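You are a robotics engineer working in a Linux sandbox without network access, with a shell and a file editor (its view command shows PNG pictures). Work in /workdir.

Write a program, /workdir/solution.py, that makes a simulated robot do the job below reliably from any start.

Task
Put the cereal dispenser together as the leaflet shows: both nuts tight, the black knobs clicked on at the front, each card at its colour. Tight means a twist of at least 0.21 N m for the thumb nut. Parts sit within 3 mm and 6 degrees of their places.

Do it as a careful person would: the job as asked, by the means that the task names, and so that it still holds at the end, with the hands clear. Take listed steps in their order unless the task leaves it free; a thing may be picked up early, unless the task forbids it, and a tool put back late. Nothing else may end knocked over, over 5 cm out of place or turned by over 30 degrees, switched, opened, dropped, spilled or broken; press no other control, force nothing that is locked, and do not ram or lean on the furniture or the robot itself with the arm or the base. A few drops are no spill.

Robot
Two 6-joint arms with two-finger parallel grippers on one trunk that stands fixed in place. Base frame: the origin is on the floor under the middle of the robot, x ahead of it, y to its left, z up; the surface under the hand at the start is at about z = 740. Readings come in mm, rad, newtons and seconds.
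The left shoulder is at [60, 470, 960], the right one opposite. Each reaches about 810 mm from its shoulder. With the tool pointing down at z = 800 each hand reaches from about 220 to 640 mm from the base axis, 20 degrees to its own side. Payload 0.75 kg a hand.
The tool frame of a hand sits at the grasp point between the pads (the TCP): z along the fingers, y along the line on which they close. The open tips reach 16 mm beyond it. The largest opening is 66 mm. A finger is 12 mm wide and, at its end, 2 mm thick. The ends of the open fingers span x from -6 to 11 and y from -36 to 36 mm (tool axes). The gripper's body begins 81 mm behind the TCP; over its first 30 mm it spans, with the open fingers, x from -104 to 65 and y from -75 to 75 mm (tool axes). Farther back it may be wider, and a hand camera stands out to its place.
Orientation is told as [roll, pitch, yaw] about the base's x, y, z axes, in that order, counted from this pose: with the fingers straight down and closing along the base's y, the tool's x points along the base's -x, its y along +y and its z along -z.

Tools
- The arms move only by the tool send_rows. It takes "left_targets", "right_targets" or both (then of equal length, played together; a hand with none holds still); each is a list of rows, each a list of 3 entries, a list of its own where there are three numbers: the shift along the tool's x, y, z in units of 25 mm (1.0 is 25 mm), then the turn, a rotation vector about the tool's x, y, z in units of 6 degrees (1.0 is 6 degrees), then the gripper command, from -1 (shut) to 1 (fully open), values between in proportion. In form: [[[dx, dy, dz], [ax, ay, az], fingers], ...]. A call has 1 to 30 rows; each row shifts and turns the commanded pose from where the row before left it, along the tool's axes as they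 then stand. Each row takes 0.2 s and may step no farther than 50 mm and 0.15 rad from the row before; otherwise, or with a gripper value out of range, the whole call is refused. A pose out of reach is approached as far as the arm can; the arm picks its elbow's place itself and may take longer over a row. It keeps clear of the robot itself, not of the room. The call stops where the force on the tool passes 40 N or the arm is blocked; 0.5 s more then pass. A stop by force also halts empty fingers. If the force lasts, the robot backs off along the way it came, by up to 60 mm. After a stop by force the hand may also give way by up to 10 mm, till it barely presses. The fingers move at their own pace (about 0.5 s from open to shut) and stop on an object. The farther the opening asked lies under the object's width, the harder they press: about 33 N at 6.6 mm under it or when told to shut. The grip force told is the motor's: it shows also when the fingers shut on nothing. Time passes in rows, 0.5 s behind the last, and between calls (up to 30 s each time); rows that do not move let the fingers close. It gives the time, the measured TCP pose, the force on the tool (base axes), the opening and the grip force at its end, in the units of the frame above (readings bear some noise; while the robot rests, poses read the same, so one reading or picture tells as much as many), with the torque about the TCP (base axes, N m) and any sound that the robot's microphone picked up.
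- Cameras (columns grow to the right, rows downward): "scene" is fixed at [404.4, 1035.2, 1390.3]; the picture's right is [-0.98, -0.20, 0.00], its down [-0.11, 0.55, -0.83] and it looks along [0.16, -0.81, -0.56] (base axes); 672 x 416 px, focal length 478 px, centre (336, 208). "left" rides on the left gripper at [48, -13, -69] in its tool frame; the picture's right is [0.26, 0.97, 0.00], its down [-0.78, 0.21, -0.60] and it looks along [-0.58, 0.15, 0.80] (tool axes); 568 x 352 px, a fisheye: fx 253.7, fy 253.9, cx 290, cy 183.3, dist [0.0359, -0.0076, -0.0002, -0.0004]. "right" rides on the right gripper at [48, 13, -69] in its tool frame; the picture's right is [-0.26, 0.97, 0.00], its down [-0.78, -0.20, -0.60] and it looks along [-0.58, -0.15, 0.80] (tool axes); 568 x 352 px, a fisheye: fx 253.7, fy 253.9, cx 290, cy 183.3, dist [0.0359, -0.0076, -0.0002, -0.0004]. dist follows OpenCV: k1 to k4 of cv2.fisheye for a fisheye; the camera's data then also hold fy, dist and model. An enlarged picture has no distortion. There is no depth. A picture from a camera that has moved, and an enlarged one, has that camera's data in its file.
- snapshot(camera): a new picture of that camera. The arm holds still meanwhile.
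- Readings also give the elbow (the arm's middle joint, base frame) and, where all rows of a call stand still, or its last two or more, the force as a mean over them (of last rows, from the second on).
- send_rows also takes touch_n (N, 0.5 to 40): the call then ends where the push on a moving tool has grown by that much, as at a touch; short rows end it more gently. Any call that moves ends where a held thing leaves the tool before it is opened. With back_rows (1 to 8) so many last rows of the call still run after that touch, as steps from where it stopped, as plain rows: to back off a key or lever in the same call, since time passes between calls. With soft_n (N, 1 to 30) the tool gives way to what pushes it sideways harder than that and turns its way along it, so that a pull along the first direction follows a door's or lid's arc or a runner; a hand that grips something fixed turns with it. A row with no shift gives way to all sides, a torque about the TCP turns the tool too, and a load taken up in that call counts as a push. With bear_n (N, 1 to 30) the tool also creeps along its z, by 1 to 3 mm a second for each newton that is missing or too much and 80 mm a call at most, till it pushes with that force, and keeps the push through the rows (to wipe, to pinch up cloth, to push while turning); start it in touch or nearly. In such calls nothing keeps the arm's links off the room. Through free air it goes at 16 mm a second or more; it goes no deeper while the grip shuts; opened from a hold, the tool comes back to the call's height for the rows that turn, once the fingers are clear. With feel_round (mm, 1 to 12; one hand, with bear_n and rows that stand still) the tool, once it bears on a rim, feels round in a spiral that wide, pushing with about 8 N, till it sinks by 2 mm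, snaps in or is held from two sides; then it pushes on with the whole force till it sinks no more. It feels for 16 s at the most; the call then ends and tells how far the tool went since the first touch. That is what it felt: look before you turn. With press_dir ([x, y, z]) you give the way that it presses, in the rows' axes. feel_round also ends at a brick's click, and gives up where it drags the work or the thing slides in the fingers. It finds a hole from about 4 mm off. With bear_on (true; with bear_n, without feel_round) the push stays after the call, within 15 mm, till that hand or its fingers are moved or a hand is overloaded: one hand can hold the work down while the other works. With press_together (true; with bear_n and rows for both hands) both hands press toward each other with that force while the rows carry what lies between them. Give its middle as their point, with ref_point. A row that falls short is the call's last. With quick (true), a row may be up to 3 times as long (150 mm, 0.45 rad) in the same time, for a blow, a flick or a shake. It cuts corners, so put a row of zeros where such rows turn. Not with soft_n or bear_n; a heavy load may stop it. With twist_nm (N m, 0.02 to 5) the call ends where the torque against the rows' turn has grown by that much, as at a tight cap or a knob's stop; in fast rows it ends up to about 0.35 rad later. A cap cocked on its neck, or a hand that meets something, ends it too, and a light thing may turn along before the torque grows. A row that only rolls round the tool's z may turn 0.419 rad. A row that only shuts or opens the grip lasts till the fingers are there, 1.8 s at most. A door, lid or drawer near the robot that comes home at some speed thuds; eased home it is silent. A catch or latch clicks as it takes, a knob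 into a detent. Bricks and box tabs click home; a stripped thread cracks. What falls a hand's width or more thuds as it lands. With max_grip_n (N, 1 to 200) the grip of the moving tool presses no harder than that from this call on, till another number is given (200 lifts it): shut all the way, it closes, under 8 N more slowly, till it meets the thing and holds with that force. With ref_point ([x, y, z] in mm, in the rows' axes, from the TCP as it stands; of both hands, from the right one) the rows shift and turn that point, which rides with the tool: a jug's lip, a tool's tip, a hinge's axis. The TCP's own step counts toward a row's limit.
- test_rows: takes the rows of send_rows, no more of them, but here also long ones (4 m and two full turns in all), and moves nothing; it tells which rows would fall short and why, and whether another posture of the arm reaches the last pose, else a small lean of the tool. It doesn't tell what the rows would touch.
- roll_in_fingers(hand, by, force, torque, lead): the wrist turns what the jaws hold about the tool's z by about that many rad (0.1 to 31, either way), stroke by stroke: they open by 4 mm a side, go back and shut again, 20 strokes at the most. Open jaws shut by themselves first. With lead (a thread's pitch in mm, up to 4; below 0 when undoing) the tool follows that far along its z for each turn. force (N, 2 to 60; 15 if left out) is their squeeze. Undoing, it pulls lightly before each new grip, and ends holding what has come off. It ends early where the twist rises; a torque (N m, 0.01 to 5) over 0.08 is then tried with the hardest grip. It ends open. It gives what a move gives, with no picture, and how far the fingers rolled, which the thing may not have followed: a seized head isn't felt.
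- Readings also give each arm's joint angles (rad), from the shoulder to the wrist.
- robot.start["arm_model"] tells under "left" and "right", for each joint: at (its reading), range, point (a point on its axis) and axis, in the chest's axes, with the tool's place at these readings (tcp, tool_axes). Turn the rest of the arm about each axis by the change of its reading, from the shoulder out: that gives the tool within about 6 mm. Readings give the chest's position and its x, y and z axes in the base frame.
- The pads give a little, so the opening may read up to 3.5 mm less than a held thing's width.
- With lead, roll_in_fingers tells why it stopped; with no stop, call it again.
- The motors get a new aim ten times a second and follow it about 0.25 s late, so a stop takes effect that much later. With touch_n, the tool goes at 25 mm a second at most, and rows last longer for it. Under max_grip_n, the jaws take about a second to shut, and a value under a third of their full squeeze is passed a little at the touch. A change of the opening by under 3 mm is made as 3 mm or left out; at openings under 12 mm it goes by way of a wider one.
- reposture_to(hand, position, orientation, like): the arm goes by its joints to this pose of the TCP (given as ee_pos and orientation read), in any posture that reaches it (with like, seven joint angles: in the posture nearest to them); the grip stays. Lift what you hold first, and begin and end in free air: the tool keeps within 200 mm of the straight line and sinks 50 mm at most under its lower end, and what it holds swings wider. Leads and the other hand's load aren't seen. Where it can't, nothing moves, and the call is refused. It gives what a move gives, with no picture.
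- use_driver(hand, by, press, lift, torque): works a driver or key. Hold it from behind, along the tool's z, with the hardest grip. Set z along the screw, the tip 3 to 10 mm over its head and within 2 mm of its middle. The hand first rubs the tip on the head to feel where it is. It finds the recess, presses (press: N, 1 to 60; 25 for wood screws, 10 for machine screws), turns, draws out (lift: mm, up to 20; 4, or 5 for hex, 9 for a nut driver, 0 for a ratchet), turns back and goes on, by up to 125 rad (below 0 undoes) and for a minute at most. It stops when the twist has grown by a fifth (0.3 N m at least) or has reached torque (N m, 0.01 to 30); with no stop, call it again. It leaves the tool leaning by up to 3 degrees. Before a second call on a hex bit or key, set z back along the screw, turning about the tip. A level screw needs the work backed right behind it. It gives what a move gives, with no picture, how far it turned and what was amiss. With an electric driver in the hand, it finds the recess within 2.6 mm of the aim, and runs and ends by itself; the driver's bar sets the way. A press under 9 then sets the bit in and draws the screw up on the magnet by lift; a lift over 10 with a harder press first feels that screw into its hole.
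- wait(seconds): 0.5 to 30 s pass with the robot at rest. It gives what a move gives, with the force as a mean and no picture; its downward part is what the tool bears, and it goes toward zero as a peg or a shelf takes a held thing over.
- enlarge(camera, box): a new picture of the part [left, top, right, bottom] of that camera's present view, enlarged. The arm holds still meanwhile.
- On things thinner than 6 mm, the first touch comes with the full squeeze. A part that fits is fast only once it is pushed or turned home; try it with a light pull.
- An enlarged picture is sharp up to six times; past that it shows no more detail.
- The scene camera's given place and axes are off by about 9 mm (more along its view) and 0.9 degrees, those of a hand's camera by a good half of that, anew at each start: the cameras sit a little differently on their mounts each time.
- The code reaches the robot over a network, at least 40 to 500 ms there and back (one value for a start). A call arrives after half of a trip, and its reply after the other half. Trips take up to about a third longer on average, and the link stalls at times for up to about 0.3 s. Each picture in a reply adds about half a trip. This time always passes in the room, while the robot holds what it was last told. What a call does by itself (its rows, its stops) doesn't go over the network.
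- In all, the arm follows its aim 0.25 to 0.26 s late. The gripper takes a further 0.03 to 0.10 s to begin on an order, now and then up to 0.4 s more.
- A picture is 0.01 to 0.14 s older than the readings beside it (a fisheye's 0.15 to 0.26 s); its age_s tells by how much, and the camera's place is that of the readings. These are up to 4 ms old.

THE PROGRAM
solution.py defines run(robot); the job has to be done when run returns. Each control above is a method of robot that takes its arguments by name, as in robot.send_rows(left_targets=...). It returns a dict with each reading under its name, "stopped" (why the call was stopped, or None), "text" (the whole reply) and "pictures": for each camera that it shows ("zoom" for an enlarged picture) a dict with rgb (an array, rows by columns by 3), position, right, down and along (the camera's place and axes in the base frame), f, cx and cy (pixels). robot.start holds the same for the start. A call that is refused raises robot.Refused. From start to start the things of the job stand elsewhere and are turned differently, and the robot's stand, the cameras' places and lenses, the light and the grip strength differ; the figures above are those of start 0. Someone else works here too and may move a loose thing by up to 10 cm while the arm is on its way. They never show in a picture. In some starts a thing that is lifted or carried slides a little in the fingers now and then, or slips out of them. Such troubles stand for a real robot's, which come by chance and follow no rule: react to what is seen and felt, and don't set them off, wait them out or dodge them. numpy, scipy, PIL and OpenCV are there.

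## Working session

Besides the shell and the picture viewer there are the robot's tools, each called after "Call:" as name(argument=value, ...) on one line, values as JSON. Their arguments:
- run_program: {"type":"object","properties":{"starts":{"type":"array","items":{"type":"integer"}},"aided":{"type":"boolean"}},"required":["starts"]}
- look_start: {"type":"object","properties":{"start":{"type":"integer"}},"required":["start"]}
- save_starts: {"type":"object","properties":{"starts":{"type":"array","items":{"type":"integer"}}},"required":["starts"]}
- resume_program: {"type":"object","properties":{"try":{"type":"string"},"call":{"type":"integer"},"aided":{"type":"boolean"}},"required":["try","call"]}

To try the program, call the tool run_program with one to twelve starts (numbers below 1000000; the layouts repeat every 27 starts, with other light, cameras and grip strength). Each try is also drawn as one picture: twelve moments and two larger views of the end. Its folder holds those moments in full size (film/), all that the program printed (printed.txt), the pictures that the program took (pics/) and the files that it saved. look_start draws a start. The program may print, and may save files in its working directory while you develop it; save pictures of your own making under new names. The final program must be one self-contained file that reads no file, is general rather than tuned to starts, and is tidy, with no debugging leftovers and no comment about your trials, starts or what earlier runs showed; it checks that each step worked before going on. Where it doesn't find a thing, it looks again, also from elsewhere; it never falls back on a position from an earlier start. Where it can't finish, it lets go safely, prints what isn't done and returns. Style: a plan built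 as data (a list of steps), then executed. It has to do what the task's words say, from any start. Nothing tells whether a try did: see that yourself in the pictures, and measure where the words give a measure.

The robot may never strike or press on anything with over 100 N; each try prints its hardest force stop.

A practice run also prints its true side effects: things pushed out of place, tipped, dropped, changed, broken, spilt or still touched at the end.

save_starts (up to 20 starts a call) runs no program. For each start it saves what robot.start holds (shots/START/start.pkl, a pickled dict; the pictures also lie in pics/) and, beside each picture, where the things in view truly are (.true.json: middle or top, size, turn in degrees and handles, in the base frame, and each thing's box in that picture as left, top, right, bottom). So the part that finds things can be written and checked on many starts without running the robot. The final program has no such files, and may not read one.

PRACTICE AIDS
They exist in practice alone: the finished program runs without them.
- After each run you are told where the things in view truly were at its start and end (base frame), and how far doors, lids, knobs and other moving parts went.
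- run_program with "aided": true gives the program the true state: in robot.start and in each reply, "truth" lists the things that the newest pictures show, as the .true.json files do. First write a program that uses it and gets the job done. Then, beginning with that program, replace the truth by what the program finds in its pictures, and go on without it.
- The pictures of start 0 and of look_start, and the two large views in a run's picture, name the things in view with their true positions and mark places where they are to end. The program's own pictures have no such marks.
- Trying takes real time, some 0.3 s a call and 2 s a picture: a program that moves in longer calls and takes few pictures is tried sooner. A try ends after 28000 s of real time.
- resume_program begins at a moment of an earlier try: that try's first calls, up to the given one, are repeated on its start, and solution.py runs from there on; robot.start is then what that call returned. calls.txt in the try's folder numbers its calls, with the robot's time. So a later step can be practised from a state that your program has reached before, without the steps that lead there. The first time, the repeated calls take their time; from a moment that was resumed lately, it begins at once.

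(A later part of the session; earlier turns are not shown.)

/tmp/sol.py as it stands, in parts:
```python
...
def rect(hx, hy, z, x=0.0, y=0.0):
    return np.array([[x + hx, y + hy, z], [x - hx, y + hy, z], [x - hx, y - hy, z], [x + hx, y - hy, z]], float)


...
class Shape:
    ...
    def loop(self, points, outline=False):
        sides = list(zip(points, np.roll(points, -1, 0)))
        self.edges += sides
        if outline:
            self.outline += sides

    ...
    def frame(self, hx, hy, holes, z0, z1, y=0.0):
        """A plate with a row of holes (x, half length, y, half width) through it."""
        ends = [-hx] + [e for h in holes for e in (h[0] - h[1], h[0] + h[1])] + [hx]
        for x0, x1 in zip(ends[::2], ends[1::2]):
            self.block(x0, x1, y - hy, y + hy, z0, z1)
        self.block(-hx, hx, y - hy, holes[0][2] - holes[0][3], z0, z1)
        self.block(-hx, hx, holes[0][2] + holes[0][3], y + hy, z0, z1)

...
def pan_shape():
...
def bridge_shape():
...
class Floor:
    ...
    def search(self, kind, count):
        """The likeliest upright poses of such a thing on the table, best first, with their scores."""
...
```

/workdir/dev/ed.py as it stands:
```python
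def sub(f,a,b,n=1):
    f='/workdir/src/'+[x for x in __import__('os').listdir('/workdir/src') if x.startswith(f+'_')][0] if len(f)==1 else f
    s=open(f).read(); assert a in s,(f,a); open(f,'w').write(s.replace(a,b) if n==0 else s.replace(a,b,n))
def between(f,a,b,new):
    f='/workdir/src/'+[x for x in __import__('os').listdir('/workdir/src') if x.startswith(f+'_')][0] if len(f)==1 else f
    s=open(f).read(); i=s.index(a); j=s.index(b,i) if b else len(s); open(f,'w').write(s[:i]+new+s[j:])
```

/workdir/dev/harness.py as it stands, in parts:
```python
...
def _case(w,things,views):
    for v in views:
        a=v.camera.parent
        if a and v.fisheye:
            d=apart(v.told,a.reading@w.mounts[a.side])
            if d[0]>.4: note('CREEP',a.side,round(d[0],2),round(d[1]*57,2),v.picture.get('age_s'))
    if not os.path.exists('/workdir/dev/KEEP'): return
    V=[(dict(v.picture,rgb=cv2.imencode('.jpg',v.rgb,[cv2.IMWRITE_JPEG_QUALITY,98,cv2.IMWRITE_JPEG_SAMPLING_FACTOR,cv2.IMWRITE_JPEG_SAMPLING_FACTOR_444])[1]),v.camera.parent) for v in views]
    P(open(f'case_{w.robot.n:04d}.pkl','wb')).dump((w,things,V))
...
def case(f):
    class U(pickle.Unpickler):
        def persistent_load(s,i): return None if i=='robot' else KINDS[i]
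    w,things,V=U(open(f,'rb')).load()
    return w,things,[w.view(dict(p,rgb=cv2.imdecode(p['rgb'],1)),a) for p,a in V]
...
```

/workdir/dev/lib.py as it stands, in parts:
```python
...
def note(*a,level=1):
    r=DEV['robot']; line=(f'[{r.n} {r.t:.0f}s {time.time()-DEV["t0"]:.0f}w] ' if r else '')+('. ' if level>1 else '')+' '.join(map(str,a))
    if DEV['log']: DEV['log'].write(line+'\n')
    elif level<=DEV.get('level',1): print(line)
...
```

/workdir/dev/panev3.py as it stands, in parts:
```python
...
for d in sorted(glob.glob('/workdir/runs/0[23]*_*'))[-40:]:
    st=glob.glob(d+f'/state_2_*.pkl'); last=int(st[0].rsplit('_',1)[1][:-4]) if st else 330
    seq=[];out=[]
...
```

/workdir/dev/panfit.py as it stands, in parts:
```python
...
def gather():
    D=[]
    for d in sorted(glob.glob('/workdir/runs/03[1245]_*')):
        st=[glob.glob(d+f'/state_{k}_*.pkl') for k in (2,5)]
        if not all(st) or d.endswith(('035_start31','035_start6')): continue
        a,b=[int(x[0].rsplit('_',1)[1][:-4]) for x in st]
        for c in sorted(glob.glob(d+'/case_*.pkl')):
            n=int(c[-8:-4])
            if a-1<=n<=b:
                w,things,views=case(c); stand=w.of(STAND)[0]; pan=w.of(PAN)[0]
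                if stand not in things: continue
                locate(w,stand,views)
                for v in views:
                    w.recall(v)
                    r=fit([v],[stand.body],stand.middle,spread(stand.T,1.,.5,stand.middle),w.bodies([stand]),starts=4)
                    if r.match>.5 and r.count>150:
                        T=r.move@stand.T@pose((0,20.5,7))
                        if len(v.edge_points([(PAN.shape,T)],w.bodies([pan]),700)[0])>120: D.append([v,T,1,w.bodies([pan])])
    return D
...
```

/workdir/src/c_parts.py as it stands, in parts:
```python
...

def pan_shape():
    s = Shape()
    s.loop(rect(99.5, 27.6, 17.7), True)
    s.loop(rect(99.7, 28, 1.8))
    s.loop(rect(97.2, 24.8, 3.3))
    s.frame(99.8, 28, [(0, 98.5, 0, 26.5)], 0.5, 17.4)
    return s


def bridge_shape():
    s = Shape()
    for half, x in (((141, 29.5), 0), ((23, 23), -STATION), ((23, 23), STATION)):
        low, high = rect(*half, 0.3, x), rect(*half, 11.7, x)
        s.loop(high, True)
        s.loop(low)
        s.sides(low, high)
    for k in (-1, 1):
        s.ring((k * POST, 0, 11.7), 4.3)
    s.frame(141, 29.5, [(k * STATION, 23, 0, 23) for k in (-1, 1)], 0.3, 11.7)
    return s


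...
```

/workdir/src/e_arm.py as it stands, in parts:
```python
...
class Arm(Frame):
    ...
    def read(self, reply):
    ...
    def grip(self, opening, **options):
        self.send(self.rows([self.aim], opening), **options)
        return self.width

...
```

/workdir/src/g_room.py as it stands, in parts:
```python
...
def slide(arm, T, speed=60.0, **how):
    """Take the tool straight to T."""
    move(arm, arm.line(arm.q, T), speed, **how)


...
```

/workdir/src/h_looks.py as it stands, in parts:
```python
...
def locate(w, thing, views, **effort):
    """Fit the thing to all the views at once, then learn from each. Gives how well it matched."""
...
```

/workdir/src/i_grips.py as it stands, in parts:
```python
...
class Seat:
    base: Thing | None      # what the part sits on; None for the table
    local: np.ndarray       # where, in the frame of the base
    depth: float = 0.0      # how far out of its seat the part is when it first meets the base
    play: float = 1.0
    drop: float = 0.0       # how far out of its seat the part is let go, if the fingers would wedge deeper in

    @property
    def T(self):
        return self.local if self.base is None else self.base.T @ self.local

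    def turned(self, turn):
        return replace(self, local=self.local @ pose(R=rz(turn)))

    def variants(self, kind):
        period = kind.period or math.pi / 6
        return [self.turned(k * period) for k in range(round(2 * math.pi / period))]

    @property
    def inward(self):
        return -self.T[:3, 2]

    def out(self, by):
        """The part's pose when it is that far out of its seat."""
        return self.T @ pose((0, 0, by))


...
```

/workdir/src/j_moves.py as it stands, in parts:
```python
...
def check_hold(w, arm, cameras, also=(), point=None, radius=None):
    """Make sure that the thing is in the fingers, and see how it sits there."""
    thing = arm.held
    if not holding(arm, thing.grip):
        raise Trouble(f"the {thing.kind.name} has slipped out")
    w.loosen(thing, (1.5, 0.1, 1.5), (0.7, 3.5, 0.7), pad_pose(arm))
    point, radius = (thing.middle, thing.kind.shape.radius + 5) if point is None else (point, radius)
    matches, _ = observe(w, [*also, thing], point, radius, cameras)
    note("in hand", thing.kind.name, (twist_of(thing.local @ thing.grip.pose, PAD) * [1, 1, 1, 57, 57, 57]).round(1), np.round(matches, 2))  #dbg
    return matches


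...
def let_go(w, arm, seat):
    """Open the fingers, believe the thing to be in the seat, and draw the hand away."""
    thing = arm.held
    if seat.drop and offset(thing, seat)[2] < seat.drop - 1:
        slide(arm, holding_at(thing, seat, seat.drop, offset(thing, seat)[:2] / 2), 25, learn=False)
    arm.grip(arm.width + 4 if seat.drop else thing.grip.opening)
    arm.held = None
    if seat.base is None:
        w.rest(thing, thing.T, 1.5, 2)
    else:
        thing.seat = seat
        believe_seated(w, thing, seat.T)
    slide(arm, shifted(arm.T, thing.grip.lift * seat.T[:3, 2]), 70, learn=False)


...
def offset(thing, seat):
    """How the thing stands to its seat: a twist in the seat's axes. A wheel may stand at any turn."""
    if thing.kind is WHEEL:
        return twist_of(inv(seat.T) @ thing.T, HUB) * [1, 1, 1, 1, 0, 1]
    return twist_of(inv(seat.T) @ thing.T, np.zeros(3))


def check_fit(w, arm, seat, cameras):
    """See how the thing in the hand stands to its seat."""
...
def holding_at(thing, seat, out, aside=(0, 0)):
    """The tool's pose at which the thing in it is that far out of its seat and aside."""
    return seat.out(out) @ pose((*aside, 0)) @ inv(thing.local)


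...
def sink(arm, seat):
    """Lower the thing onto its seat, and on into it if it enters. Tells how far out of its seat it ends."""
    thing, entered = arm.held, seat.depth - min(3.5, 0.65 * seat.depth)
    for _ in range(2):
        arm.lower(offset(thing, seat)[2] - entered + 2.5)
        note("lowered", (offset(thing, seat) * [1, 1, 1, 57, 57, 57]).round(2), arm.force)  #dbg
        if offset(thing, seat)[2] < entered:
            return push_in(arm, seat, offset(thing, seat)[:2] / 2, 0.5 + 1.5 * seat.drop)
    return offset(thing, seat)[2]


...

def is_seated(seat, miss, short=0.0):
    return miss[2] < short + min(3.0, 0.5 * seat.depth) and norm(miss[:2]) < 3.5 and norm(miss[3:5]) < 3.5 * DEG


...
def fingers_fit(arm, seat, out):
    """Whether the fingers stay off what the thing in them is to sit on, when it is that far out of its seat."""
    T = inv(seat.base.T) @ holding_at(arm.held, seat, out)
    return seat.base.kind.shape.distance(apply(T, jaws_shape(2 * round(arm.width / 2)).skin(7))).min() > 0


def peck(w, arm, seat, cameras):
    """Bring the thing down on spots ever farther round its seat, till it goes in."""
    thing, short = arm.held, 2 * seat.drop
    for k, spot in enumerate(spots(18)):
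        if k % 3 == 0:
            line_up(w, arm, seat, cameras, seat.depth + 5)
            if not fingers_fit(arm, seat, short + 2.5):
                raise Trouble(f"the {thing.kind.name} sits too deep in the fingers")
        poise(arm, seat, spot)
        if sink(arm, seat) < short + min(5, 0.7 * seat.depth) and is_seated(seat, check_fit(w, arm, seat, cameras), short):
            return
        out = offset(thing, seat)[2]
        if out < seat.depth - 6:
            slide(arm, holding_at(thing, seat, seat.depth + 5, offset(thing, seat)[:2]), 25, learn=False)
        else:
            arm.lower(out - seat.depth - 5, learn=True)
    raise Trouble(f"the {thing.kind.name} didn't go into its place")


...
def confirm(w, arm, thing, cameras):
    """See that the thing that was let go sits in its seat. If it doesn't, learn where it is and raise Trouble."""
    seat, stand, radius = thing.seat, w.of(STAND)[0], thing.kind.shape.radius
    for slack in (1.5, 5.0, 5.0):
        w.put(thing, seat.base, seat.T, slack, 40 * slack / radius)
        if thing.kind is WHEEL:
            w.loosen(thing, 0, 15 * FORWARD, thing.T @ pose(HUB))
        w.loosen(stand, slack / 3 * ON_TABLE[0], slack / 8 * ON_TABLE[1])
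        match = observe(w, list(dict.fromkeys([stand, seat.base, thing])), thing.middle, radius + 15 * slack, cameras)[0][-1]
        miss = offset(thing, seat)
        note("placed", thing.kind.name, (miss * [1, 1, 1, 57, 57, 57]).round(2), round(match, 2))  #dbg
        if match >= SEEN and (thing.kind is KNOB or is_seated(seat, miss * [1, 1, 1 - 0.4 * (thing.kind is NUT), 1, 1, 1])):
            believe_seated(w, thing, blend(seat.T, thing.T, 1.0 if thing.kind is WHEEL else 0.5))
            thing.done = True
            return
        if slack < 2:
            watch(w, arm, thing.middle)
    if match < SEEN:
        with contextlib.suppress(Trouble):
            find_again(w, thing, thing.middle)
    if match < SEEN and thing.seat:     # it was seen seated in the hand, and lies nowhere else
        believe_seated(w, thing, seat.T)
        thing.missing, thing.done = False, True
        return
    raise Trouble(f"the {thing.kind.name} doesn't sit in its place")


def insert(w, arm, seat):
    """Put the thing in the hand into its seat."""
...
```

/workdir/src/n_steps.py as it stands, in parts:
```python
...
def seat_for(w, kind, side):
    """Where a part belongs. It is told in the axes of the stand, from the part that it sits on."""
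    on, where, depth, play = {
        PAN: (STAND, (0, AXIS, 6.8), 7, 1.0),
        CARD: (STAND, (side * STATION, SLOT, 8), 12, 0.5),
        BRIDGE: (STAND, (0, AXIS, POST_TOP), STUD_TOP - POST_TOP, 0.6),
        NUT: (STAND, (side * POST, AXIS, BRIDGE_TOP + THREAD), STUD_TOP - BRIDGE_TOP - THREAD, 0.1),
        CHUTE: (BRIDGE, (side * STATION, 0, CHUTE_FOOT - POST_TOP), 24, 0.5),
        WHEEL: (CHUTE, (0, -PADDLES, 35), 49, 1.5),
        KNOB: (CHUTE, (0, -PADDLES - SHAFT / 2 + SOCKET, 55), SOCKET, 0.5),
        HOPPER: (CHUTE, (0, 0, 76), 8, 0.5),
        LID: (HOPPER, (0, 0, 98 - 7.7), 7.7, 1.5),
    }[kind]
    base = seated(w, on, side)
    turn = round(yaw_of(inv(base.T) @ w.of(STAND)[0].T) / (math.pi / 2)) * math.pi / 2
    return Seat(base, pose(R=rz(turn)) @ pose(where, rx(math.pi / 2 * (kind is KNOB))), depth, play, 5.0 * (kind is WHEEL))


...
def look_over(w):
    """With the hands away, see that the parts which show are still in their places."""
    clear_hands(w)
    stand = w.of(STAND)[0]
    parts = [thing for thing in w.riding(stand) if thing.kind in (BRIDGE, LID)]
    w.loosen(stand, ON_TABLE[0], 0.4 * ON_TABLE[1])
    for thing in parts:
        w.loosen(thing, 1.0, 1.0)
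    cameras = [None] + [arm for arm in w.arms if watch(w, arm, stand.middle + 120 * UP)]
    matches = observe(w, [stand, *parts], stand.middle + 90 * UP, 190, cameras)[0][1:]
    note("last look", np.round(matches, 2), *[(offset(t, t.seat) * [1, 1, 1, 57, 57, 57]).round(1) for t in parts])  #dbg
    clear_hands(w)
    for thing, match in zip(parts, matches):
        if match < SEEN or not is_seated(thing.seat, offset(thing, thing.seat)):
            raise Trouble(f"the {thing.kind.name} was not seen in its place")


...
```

```bash
cd /workdir; cat > dev/panev4.py <<'E'
from panfit import *
def mk(loops):
    s=Shape()
    for l in loops: s.loop(rect(*l))
    s.frame(99.8,28,[(0,98.9,0,26.8)],0.5,16.8)
    return s
I=(98.5,26.4,17.2);O=(99.7,27.8,17.5);B=(99.8,28,1.5);Fl=(97.6,24.6,3.5)
M=dict(cur=PAN.shape,two=mk([I,I,O,B,Fl]),two_nf=mk([I,I,O,B]),nofloor=mk([I,B]),three=mk([I,I,I,O,B,B,Fl]))
R={k:[] for k in M}; C={k:[] for k in M}
for d in sorted(glob.glob('/workdir/runs/03[1245]_*')):
    st=glob.glob(d+f'/state_2_*.pkl')
    if not st: continue
    last=int(st[0].rsplit('_',1)[1][:-4]); c=f'{d}/case_{last:04d}.pkl'
    fin=re.search(r'FINAL.* (pan\S+)',open(d+'/log.txt').read())
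    row=[]
    for k,sh in M.items():
        PAN.shape=sh
        w,things,views=case(c); pan=w.of(PAN)[0]
        w.put(pan,pan.seat.base,pan.seat.T,2,1)
        m=[locate(w,t,views) for t in things][-1]; o=offset(pan,pan.seat)*F
        o[:2]*=np.sign(pan.seat.local[0,0])
        high=o[2]+abs(o[3])*.49+abs(o[4])*1.75
        row.append(f'{k} {o[0]:4.1f} {o[1]:4.1f} {o[2]:4.1f} h{high:3.1f} {m:.2f}'); C[k].append([*o,high,m])
    print(d[-11:],fin and fin.group(1),'|'.join(row),flush=True)
for k,E in C.items(): print(k,np.median(E,0).round(2),np.std(E,0).round(2))
E
cd dev; python3 panev4.py
```

```text
031_start13 None cur  2.6  1.3  0.4 h1.0 0.62|two  0.5  0.1  1.2 h1.6 0.61|two_nf  0.7  0.0  1.2 h1.5 0.64|nofloor  0.4 -0.1  1.2 h1.7 0.74|three  0.6  0.0  1.2 h1.6 0.65
031_start17 None cur -1.7  1.0  0.7 h1.0 0.63|two  1.1 -0.1  1.5 h2.6 0.59|two_nf -0.4  0.5  2.1 h3.6 0.58|nofloor -0.7 -0.4  1.6 h1.9 0.75|three  1.1 -0.2  1.5 h2.6 0.62
031_start18 None cur -0.1 -0.5  0.3 h1.1 0.70|two -0.5 -1.3  0.8 h1.7 0.62|two_nf -0.5 -1.4  0.9 h1.9 0.66|nofloor -0.6 -1.7  0.9 h1.9 0.82|three -0.6 -1.4  0.9 h1.8 0.66
031_start20 None cur -1.4  1.4  0.2 h0.6 0.70|two -1.6  0.4  1.0 h1.9 0.59|two_nf -0.2  0.3  1.2 h1.4 0.61|nofloor -0.5  0.1  1.0 h1.2 0.72|three -1.8  0.3  1.0 h1.9 0.61
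031_start21 None cur -0.4  0.9  0.5 h1.0 0.67|two  0.6 -0.1  1.4 h1.6 0.60|two_nf  0.5 -0.1  1.5 h1.6 0.64|nofloor  0.5 -0.3  1.4 h1.7 0.73|three  0.6 -0.2  1.5 h1.7 0.63
031_start23 None cur  1.5  1.1 -0.5 h0.2 0.62|two  1.0 -0.6  1.3 h2.2 0.57|two_nf  1.1 -0.5  1.4 h2.3 0.58|nofloor  0.7 -0.3  2.1 h3.2 0.72|three  0.9 -0.6  1.3 h2.2 0.59
034_start21 pan[1,20,16]0/0 cur -0.3  0.0  0.7 h1.4 0.70|two  0.6 -1.0  1.5 h1.8 0.59|two_nf  0.6 -1.1  1.6 h1.8 0.63|nofloor  0.1 -1.1  1.2 h1.9 0.74|three  0.6 -1.1  1.5 h1.8 0.62
034_start37 pan[1,20,16]0/0 cur  2.3  0.4  0.4 h1.1 0.61|two -0.1 -1.0  1.1 h1.2 0.58|two_nf  1.0 -1.0  1.2 h1.3 0.62|nofloor  0.3  0.1  2.5 h3.3 0.69|three -0.1 -1.0  1.1 h1.2 0.63
034_start41 pan[1,21,16]0/0 cur  0.6  0.6 -1.1 h0.4 0.68|two  0.0  0.5  1.0 h1.2 0.62|two_nf -0.0  0.4  0.9 h1.1 0.66|nofloor  0.0  0.3  1.0 h1.3 0.82|three  0.1  0.4  1.0 h1.3 0.67
034_start47 pan[-1,21,16]0/0 cur  0.5  1.1 -0.3 h1.1 0.61|two -0.0 -0.0  1.4 h1.5 0.55|two_nf -0.1 -0.0  1.4 h1.4 0.59|nofloor -2.3 -0.0  1.2 h2.1 0.82|three -0.0 -0.1  1.4 h1.5 0.57
034_start49 pan[-1,20,16]0/0 cur  0.3  0.1  0.6 h1.1 0.70|two -0.1 -1.1  1.1 h1.8 0.62|two_nf -0.1 -1.2  1.1 h1.8 0.66|nofloor -0.1 -1.3  1.1 h1.9 0.82|three -0.1 -1.2  1.1 h1.9 0.68
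035_start19 pan[0,21,16]0/0 cur  0.6  1.1 -0.1 h0.1 0.65|two -0.5  0.1  0.9 h1.0 0.54|two_nf -1.2  0.3  0.7 h1.5 0.65|nofloor -2.2  0.1  0.9 h1.8 0.86|three -0.6  0.1  0.9 h1.0 0.57
035_start31 pan[-4,21,20]0/2 cur -3.7  0.6  2.4 h6.1 0.60|two -2.2 -0.3  4.0 h7.2 0.54|two_nf -2.6 -0.1  4.4 h7.3 0.57|nofloor -2.7 -0.2  4.2 h7.4 0.69|three -2.6 -0.4  4.1 h7.3 0.58
035_start34 pan[-1,19,16]0/0 cur  0.0 -1.1 -1.5 h-0.6 0.70|two -0.8 -2.1  0.9 h1.5 0.52|two_nf -0.8 -1.9  0.9 h1.3 0.53|nofloor -2.6 -2.0  0.8 h1.1 0.86|three -2.4 -2.0  0.8 h1.2 0.69
035_start35 pan[0,20,16]0/0 cur  1.2 -1.0 -0.9 h0.3 0.76|two -0.3 -1.9  1.1 h2.0 0.66|two_nf -0.3 -1.8  1.2 h2.0 0.69|nofloor -0.4 -1.9  1.2 h2.1 0.86|three -0.3 -1.9  1.1 h2.0 0.70
035_start49 pan[1,20,16]0/0 cur -0.7  0.6  0.6 h1.0 0.68|two  0.2 -0.6  1.1 h1.3 0.59|two_nf  0.2 -0.7  1.2 h1.4 0.63|nofloor  1.9 -0.8  1.1 h1.8 0.84|three  0.3 -0.7  1.1 h1.3 0.64
/035_start6 pan[-2,20,17]1/1 cur  0.2  0.6  1.9 h4.0 0.53|two -2.0 -0.6  2.4 h4.1 0.57|two_nf -2.1 -0.6  2.5 h4.1 0.61|nofloor -2.1 -0.7  2.4 h4.2 0.77|three -2.0 -0.7  2.5 h4.1 0.61
cur [ 0.15  0.61  0.41 -0.39  0.05 -0.02  1.01  0.67] [1.46 0.75 0.95 0.9  0.55 0.35 1.53 0.05]
two [-0.09 -0.57  1.13 -0.13 -0.03  0.04  1.69  0.59] [0.94 0.73 0.75 0.26 0.56 0.31 1.44 0.03]
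two_nf [-0.14 -0.53  1.19 -0.08 -0.06 -0.04  1.63  0.63] [0.97 0.74 0.84 0.54 0.53 0.32 1.5  0.04]
nofloor [-0.41 -0.3   1.15 -0.23 -0.11 -0.07  1.91  0.77] [1.28 0.72 0.84 0.45 0.56 0.33 1.46 0.06]
three [-0.11 -0.61  1.14 -0.17 -0.04  0.05  1.78  0.63] [1.12 0.71 0.78 0.19 0.56 0.3  1.46 0.04]
```

```bash
cd /workdir; cat > /tmp/e.py <<'E'
import sys; sys.path.insert(0,'/workdir/dev')
from ed import *
between('c','def pan_shape():','def bridge_shape():','''def pan_shape():
    s = Shape()
    for outline in (True, False):       # the rim's inner edge counts twice: the outer one shows only against the dark
        s.loop(rect(98.5, 26.4, 17.9), outline)
    s.loop(rect(99.7, 27.8, 18))
    s.loop(rect(99.8, 28, 2))
    s.loop(rect(97.6, 24.6, 4.1))
    s.frame(99.8, 28, [(0, 98.9, 0, 26.8)], 0.5, 17.5)
    return s


''')
sub('i','''    drop: float = 0.0       # how far out of its seat the part is let go, if the fingers would wedge deeper in
''','''    short: float = 0.0      # how far from home the part may be let go, as the fingers can't follow it all the way
''')
between('n','    on, where, depth, play = {','    }[kind]','''    on, where, *fit = {
        PAN: (STAND, (0, AXIS, 7), 7, 1.0, 1.2),
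        CARD: (STAND, (side * STATION, SLOT, 8), 12, 0.5),
        BRIDGE: (STAND, (0, AXIS, POST_TOP), STUD_TOP - POST_TOP, 0.6),
        NUT: (STAND, (side * POST, AXIS, BRIDGE_TOP + THREAD), STUD_TOP - BRIDGE_TOP - THREAD, 0.1),
        CHUTE: (BRIDGE, (side * STATION, 0, CHUTE_FOOT - POST_TOP), 24, 0.5),
        WHEEL: (CHUTE, (0, -PADDLES, 35), 49, 1.5, 10.0),
        KNOB: (CHUTE, (0, -PADDLES - SHAFT / 2 + SOCKET, 55), SOCKET, 0.5),
        HOPPER: (CHUTE, (0, 0, 76), 8, 0.5),
        LID: (HOPPER, (0, 0, 98 - 7.7), 7.7, 1.5),
'''.replace('*fit','*sizes'))
sub('n',''', depth, play, 5.0 * (kind is WHEEL))''',''', *sizes)''')
sub('j','''    if seat.drop and offset(thing, seat)[2] < seat.drop - 1:
        slide(arm, holding_at(thing, seat, seat.drop, offset(thing, seat)[:2] / 2), 25, learn=False)
    arm.grip(arm.width + 4 if seat.drop else thing.grip.opening)
''','''    narrow = thing.kind is WHEEL and seat.base      # deep in the chute or wide open, the fingers would wedge
    if narrow and offset(thing, seat)[2] < 4:
        slide(arm, holding_at(thing, seat, 5, offset(thing, seat)[:2] / 2), 25, learn=False)
    arm.grip(arm.width + 4 if narrow else thing.grip.opening)
''')
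sub('j','0.5 + 1.5 * seat.drop)','max(0.5, seat.short - 2))')
sub('j','''def is_seated(seat, miss, short=0.0):
    return miss[2] < short + min(3.0, 0.5 * seat.depth) and''','''def is_seated(thing, seat, short=0.0):
    miss = offset(thing, seat)
    raised = miss[2] + 100 * abs(miss[4]) * (thing.kind is PAN)     # the pan may catch on the rim with one end
    return raised < short + min(3.0, 0.5 * seat.depth) and''')
sub('j','''    thing, short = arm.held, 2 * seat.drop
''','''    thing = arm.held
''')
sub('j','''fingers_fit(arm, seat, short + 2.5)''','''fingers_fit(arm, seat, seat.short + 2.5)''')
sub('j','''        if sink(arm, seat) < short + min(5, 0.7 * seat.depth) and is_seated(seat, check_fit(w, arm, seat, cameras), short):
            return
''','''        if sink(arm, seat) < seat.short + min(5, 0.7 * seat.depth):
            check_fit(w, arm, seat, cameras)
            if is_seated(thing, seat, seat.short):
                return
''')
sub('j','''        miss = offset(thing, seat)
        note("placed", thing.kind.name, (miss * [1, 1, 1, 57, 57, 57]).round(2), round(match, 2))  #dbg
        if match >= SEEN and (thing.kind is KNOB or is_seated(seat, miss * [1, 1, 1 - 0.4 * (thing.kind is NUT), 1, 1, 1])):''','''        note("placed", thing.kind.name, (offset(thing, seat) * [1, 1, 1, 57, 57, 57]).round(2), round(match, 2))  #dbg
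        if match >= SEEN and (thing.kind is KNOB or is_seated(thing, seat, 2.0 * (thing.kind is NUT))):''')
sub('n','is_seated(thing.seat, offset(thing, thing.seat))','is_seated(thing, thing.seat)')
E
python3 /tmp/e.py; cd dev; sed -i 's/^M=dict(cur=PAN.shape.*/M=dict(cur=PAN.shape)/' panev4.py; sed -i 's/w.put(pan,pan.seat.base,pan.seat.T,2,1)/pan.seat.local[2,3]=7; w.put(pan,pan.seat.base,pan.seat.T,1.5,.6)/' panev4.py; python3 panev4.py; cd ..; W=200 dev/sl 035_start34 340 440 | grep -v 'poise \|lowered' | head -60
```

```text
031_start13 None cur  0.5  0.1  0.3 h0.7 0.59
031_start17 None cur  1.0 -0.0  0.6 h1.8 0.57
031_start18 None cur -0.5 -1.3 -0.0 h0.9 0.60
031_start20 None cur -0.7  1.0 -0.8 h0.5 0.51
031_start21 None cur  0.6 -0.1  0.6 h0.8 0.57
031_start23 None cur  1.0 -0.5  0.4 h1.3 0.55
034_start21 pan[1,20,16]0/0 cur  0.6 -1.0  0.7 h1.0 0.56
034_start37 pan[1,20,16]0/0 cur -0.1 -1.0  0.2 h0.3 0.56
034_start41 pan[1,21,16]0/0 cur  0.1  0.5  0.1 h0.3 0.60
034_start47 pan[-1,21,16]0/0 cur -0.1 -0.1  0.5 h0.6 0.52
034_start49 pan[-1,20,16]0/0 cur -0.1 -1.1  0.2 h1.0 0.60
035_start19 pan[0,21,16]0/0 cur -0.7  0.2 -0.1 h0.3 0.50
035_start31 pan[-4,21,20]0/2 cur -2.2 -0.3  3.1 h6.1 0.54
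035_start34 pan[-1,19,16]0/0 cur -0.9 -2.1 -0.0 h0.6 0.51
035_start35 pan[0,20,16]0/0 cur -0.2 -1.9  0.2 h1.1 0.64
035_start49 pan[1,20,16]0/0 cur  0.3 -0.6  0.3 h0.5 0.57
/035_start6 pan[-2,20,17]1/1 cur -2.0 -0.6  1.5 h3.1 0.56
cur [-0.08 -0.53  0.27 -0.16 -0.08  0.04  0.83  0.56] [0.88 0.79 0.8  0.23 0.55 0.3  1.4  0.04]
[340 567s] poised [-0.73 -1.41] 0.3 [-2.5 -0.22 16.96 0.15 0.33 0.25]
[349 578s] poised [1.59 0.58] 0.7 [-0.28 2.05 16.64 -0.03 0.27 -0.07]
[354 582s] in hand card [-0.4 0.2 0.4 -0.1 0.3 -0.7] [0.72 0.61]
[354 582s] check fit card [-2.5 3.52 16.57 0.12 1.02 -0.05]
[359 590s] poised [-1.66 0.69] 0.4 [-2.87 1.34 16.37 0.62 0.45 -0.07]
[363 595s] poised [0.8 -1.72] 0.4 [-0.92 -0.81 17.24 0.08 0.02 -0.05]
[368 601s] poised [0.59 1.9 ] 0.3 [-0.1 2.8 15. 0.18 0.33 0. ]
[373 605s] in hand card [-0.2 0.2 0.5 -0.1 1.1 -0.6] [0.71 0.67]
[373 605s] check fit card [1.23 1.53 16.01 0.05 -0.43 -0.24]
[379 614s] poised [-1.8 -1.04] 0.9 [-3.28 -0.05 14.22 0.33 0.44 0.08]
[385 622s] poised [2.11 -0.46] 0.4 [0.96 0.74 16.3 -0.27 0.03 -0.07]
[389 627s] poised [-1.29 1.84] 0.4 [-3.4 3.74 19.9 0.89 1.17 0.05]
[394 631s] in hand card [-0.4 0.2 0.4 -0.2 1.3 -0.6] [0.71 0.61]
[394 631s] check fit card [-1.23 2.05 13.48 0.2 0.19 0.08]
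[399 638s] poised [-0.3 -2.3] 0.4 [-2.1 -1.09 17.43 -0.16 0.15 -0.39]
[404 645s] poised [1.83 1.55] 0.3 [0.01 3.17 19.02 0.08 0.44 0.08]
[410 652s] poised [-2.47 0.1 ] 0.2 [-4.42 1.63 18.19 0.28 0.69 0.06]
[413 656s] TROUBLE right card in its slot the card didn't go into its place
[415 659s] ways card 1 (0.2, 'right', 0, ([376., -50.])) None
[418 662s] in hand card [-0.2 0.4 -0.4 -0.5 1.1 -0.8] [0.68 0.58]
[418 662s] check fit card [-0.29 -0.5 31.36 -0.29 -0.07 0.14]
[421 664s] in hand card [-0.3 0.4 -0. -0.3 1.1 -0.9] [0.69 0.63]
[421 664s] check fit card [0.12 -0.42 15.97 0.03 -0. -0.31]
[422 666s] poised [0. 0.] 0.4 [-1.39 1.15 15.79 0.43 0.29 0.19]
[424 669s] sink -1.1 [0.09 -0.09 -0.22 -0.1 -0.29 0.11] [5.7 8.9 11.9]
[426 669s] in hand card [-0.4 0.3 -0.1 -0.4 1.5 -1. ] [0.64 0.58]
[426 669s] check fit card [0.26 -0.22 0.01 -0.2 -0.65 0.18]
[430 673s] placed card [-0.08 -0.19 -0.08 -0.75 0.18 -0.3 ] 0.62
[430 673s] STEP 6 bridge on the posts
[430 673s] ways bridge 13 (1.8, 'left', -30, ([451., 7.])) None
```

```bash
cd /workdir; ls; wc -l src/*.py; cat solution.py; ls runs | tail -20
```

```text
dev
lay.py
mont.py
pics
runs
shots
solution.py
src
start0
   127 src/a_geometry.py
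   127 src/b_shapes.py
   216 src/c_parts.py
   258 src/d_vision.py
   317 src/e_arm.py
   185 src/f_world.py
   187 src/g_room.py
   337 src/h_looks.py
   235 src/i_grips.py
   323 src/j_moves.py
   168 src/k_stand.py
    79 src/l_nuts.py
   121 src/m_knobs.py
   203 src/n_steps.py
  2883 total
import sys
sys.path.insert(0,'/workdir/dev')
from harness import *
def run(robot):
    drive(robot)
031_start17
031_start18
031_start20
031_start21
031_start23
032_start21
033_start24
033_start47
034_start21
034_start35
034_start37
034_start41
034_start47
034_start49
035_start19
035_start31
035_start34
035_start35
035_start49
035_start6
```

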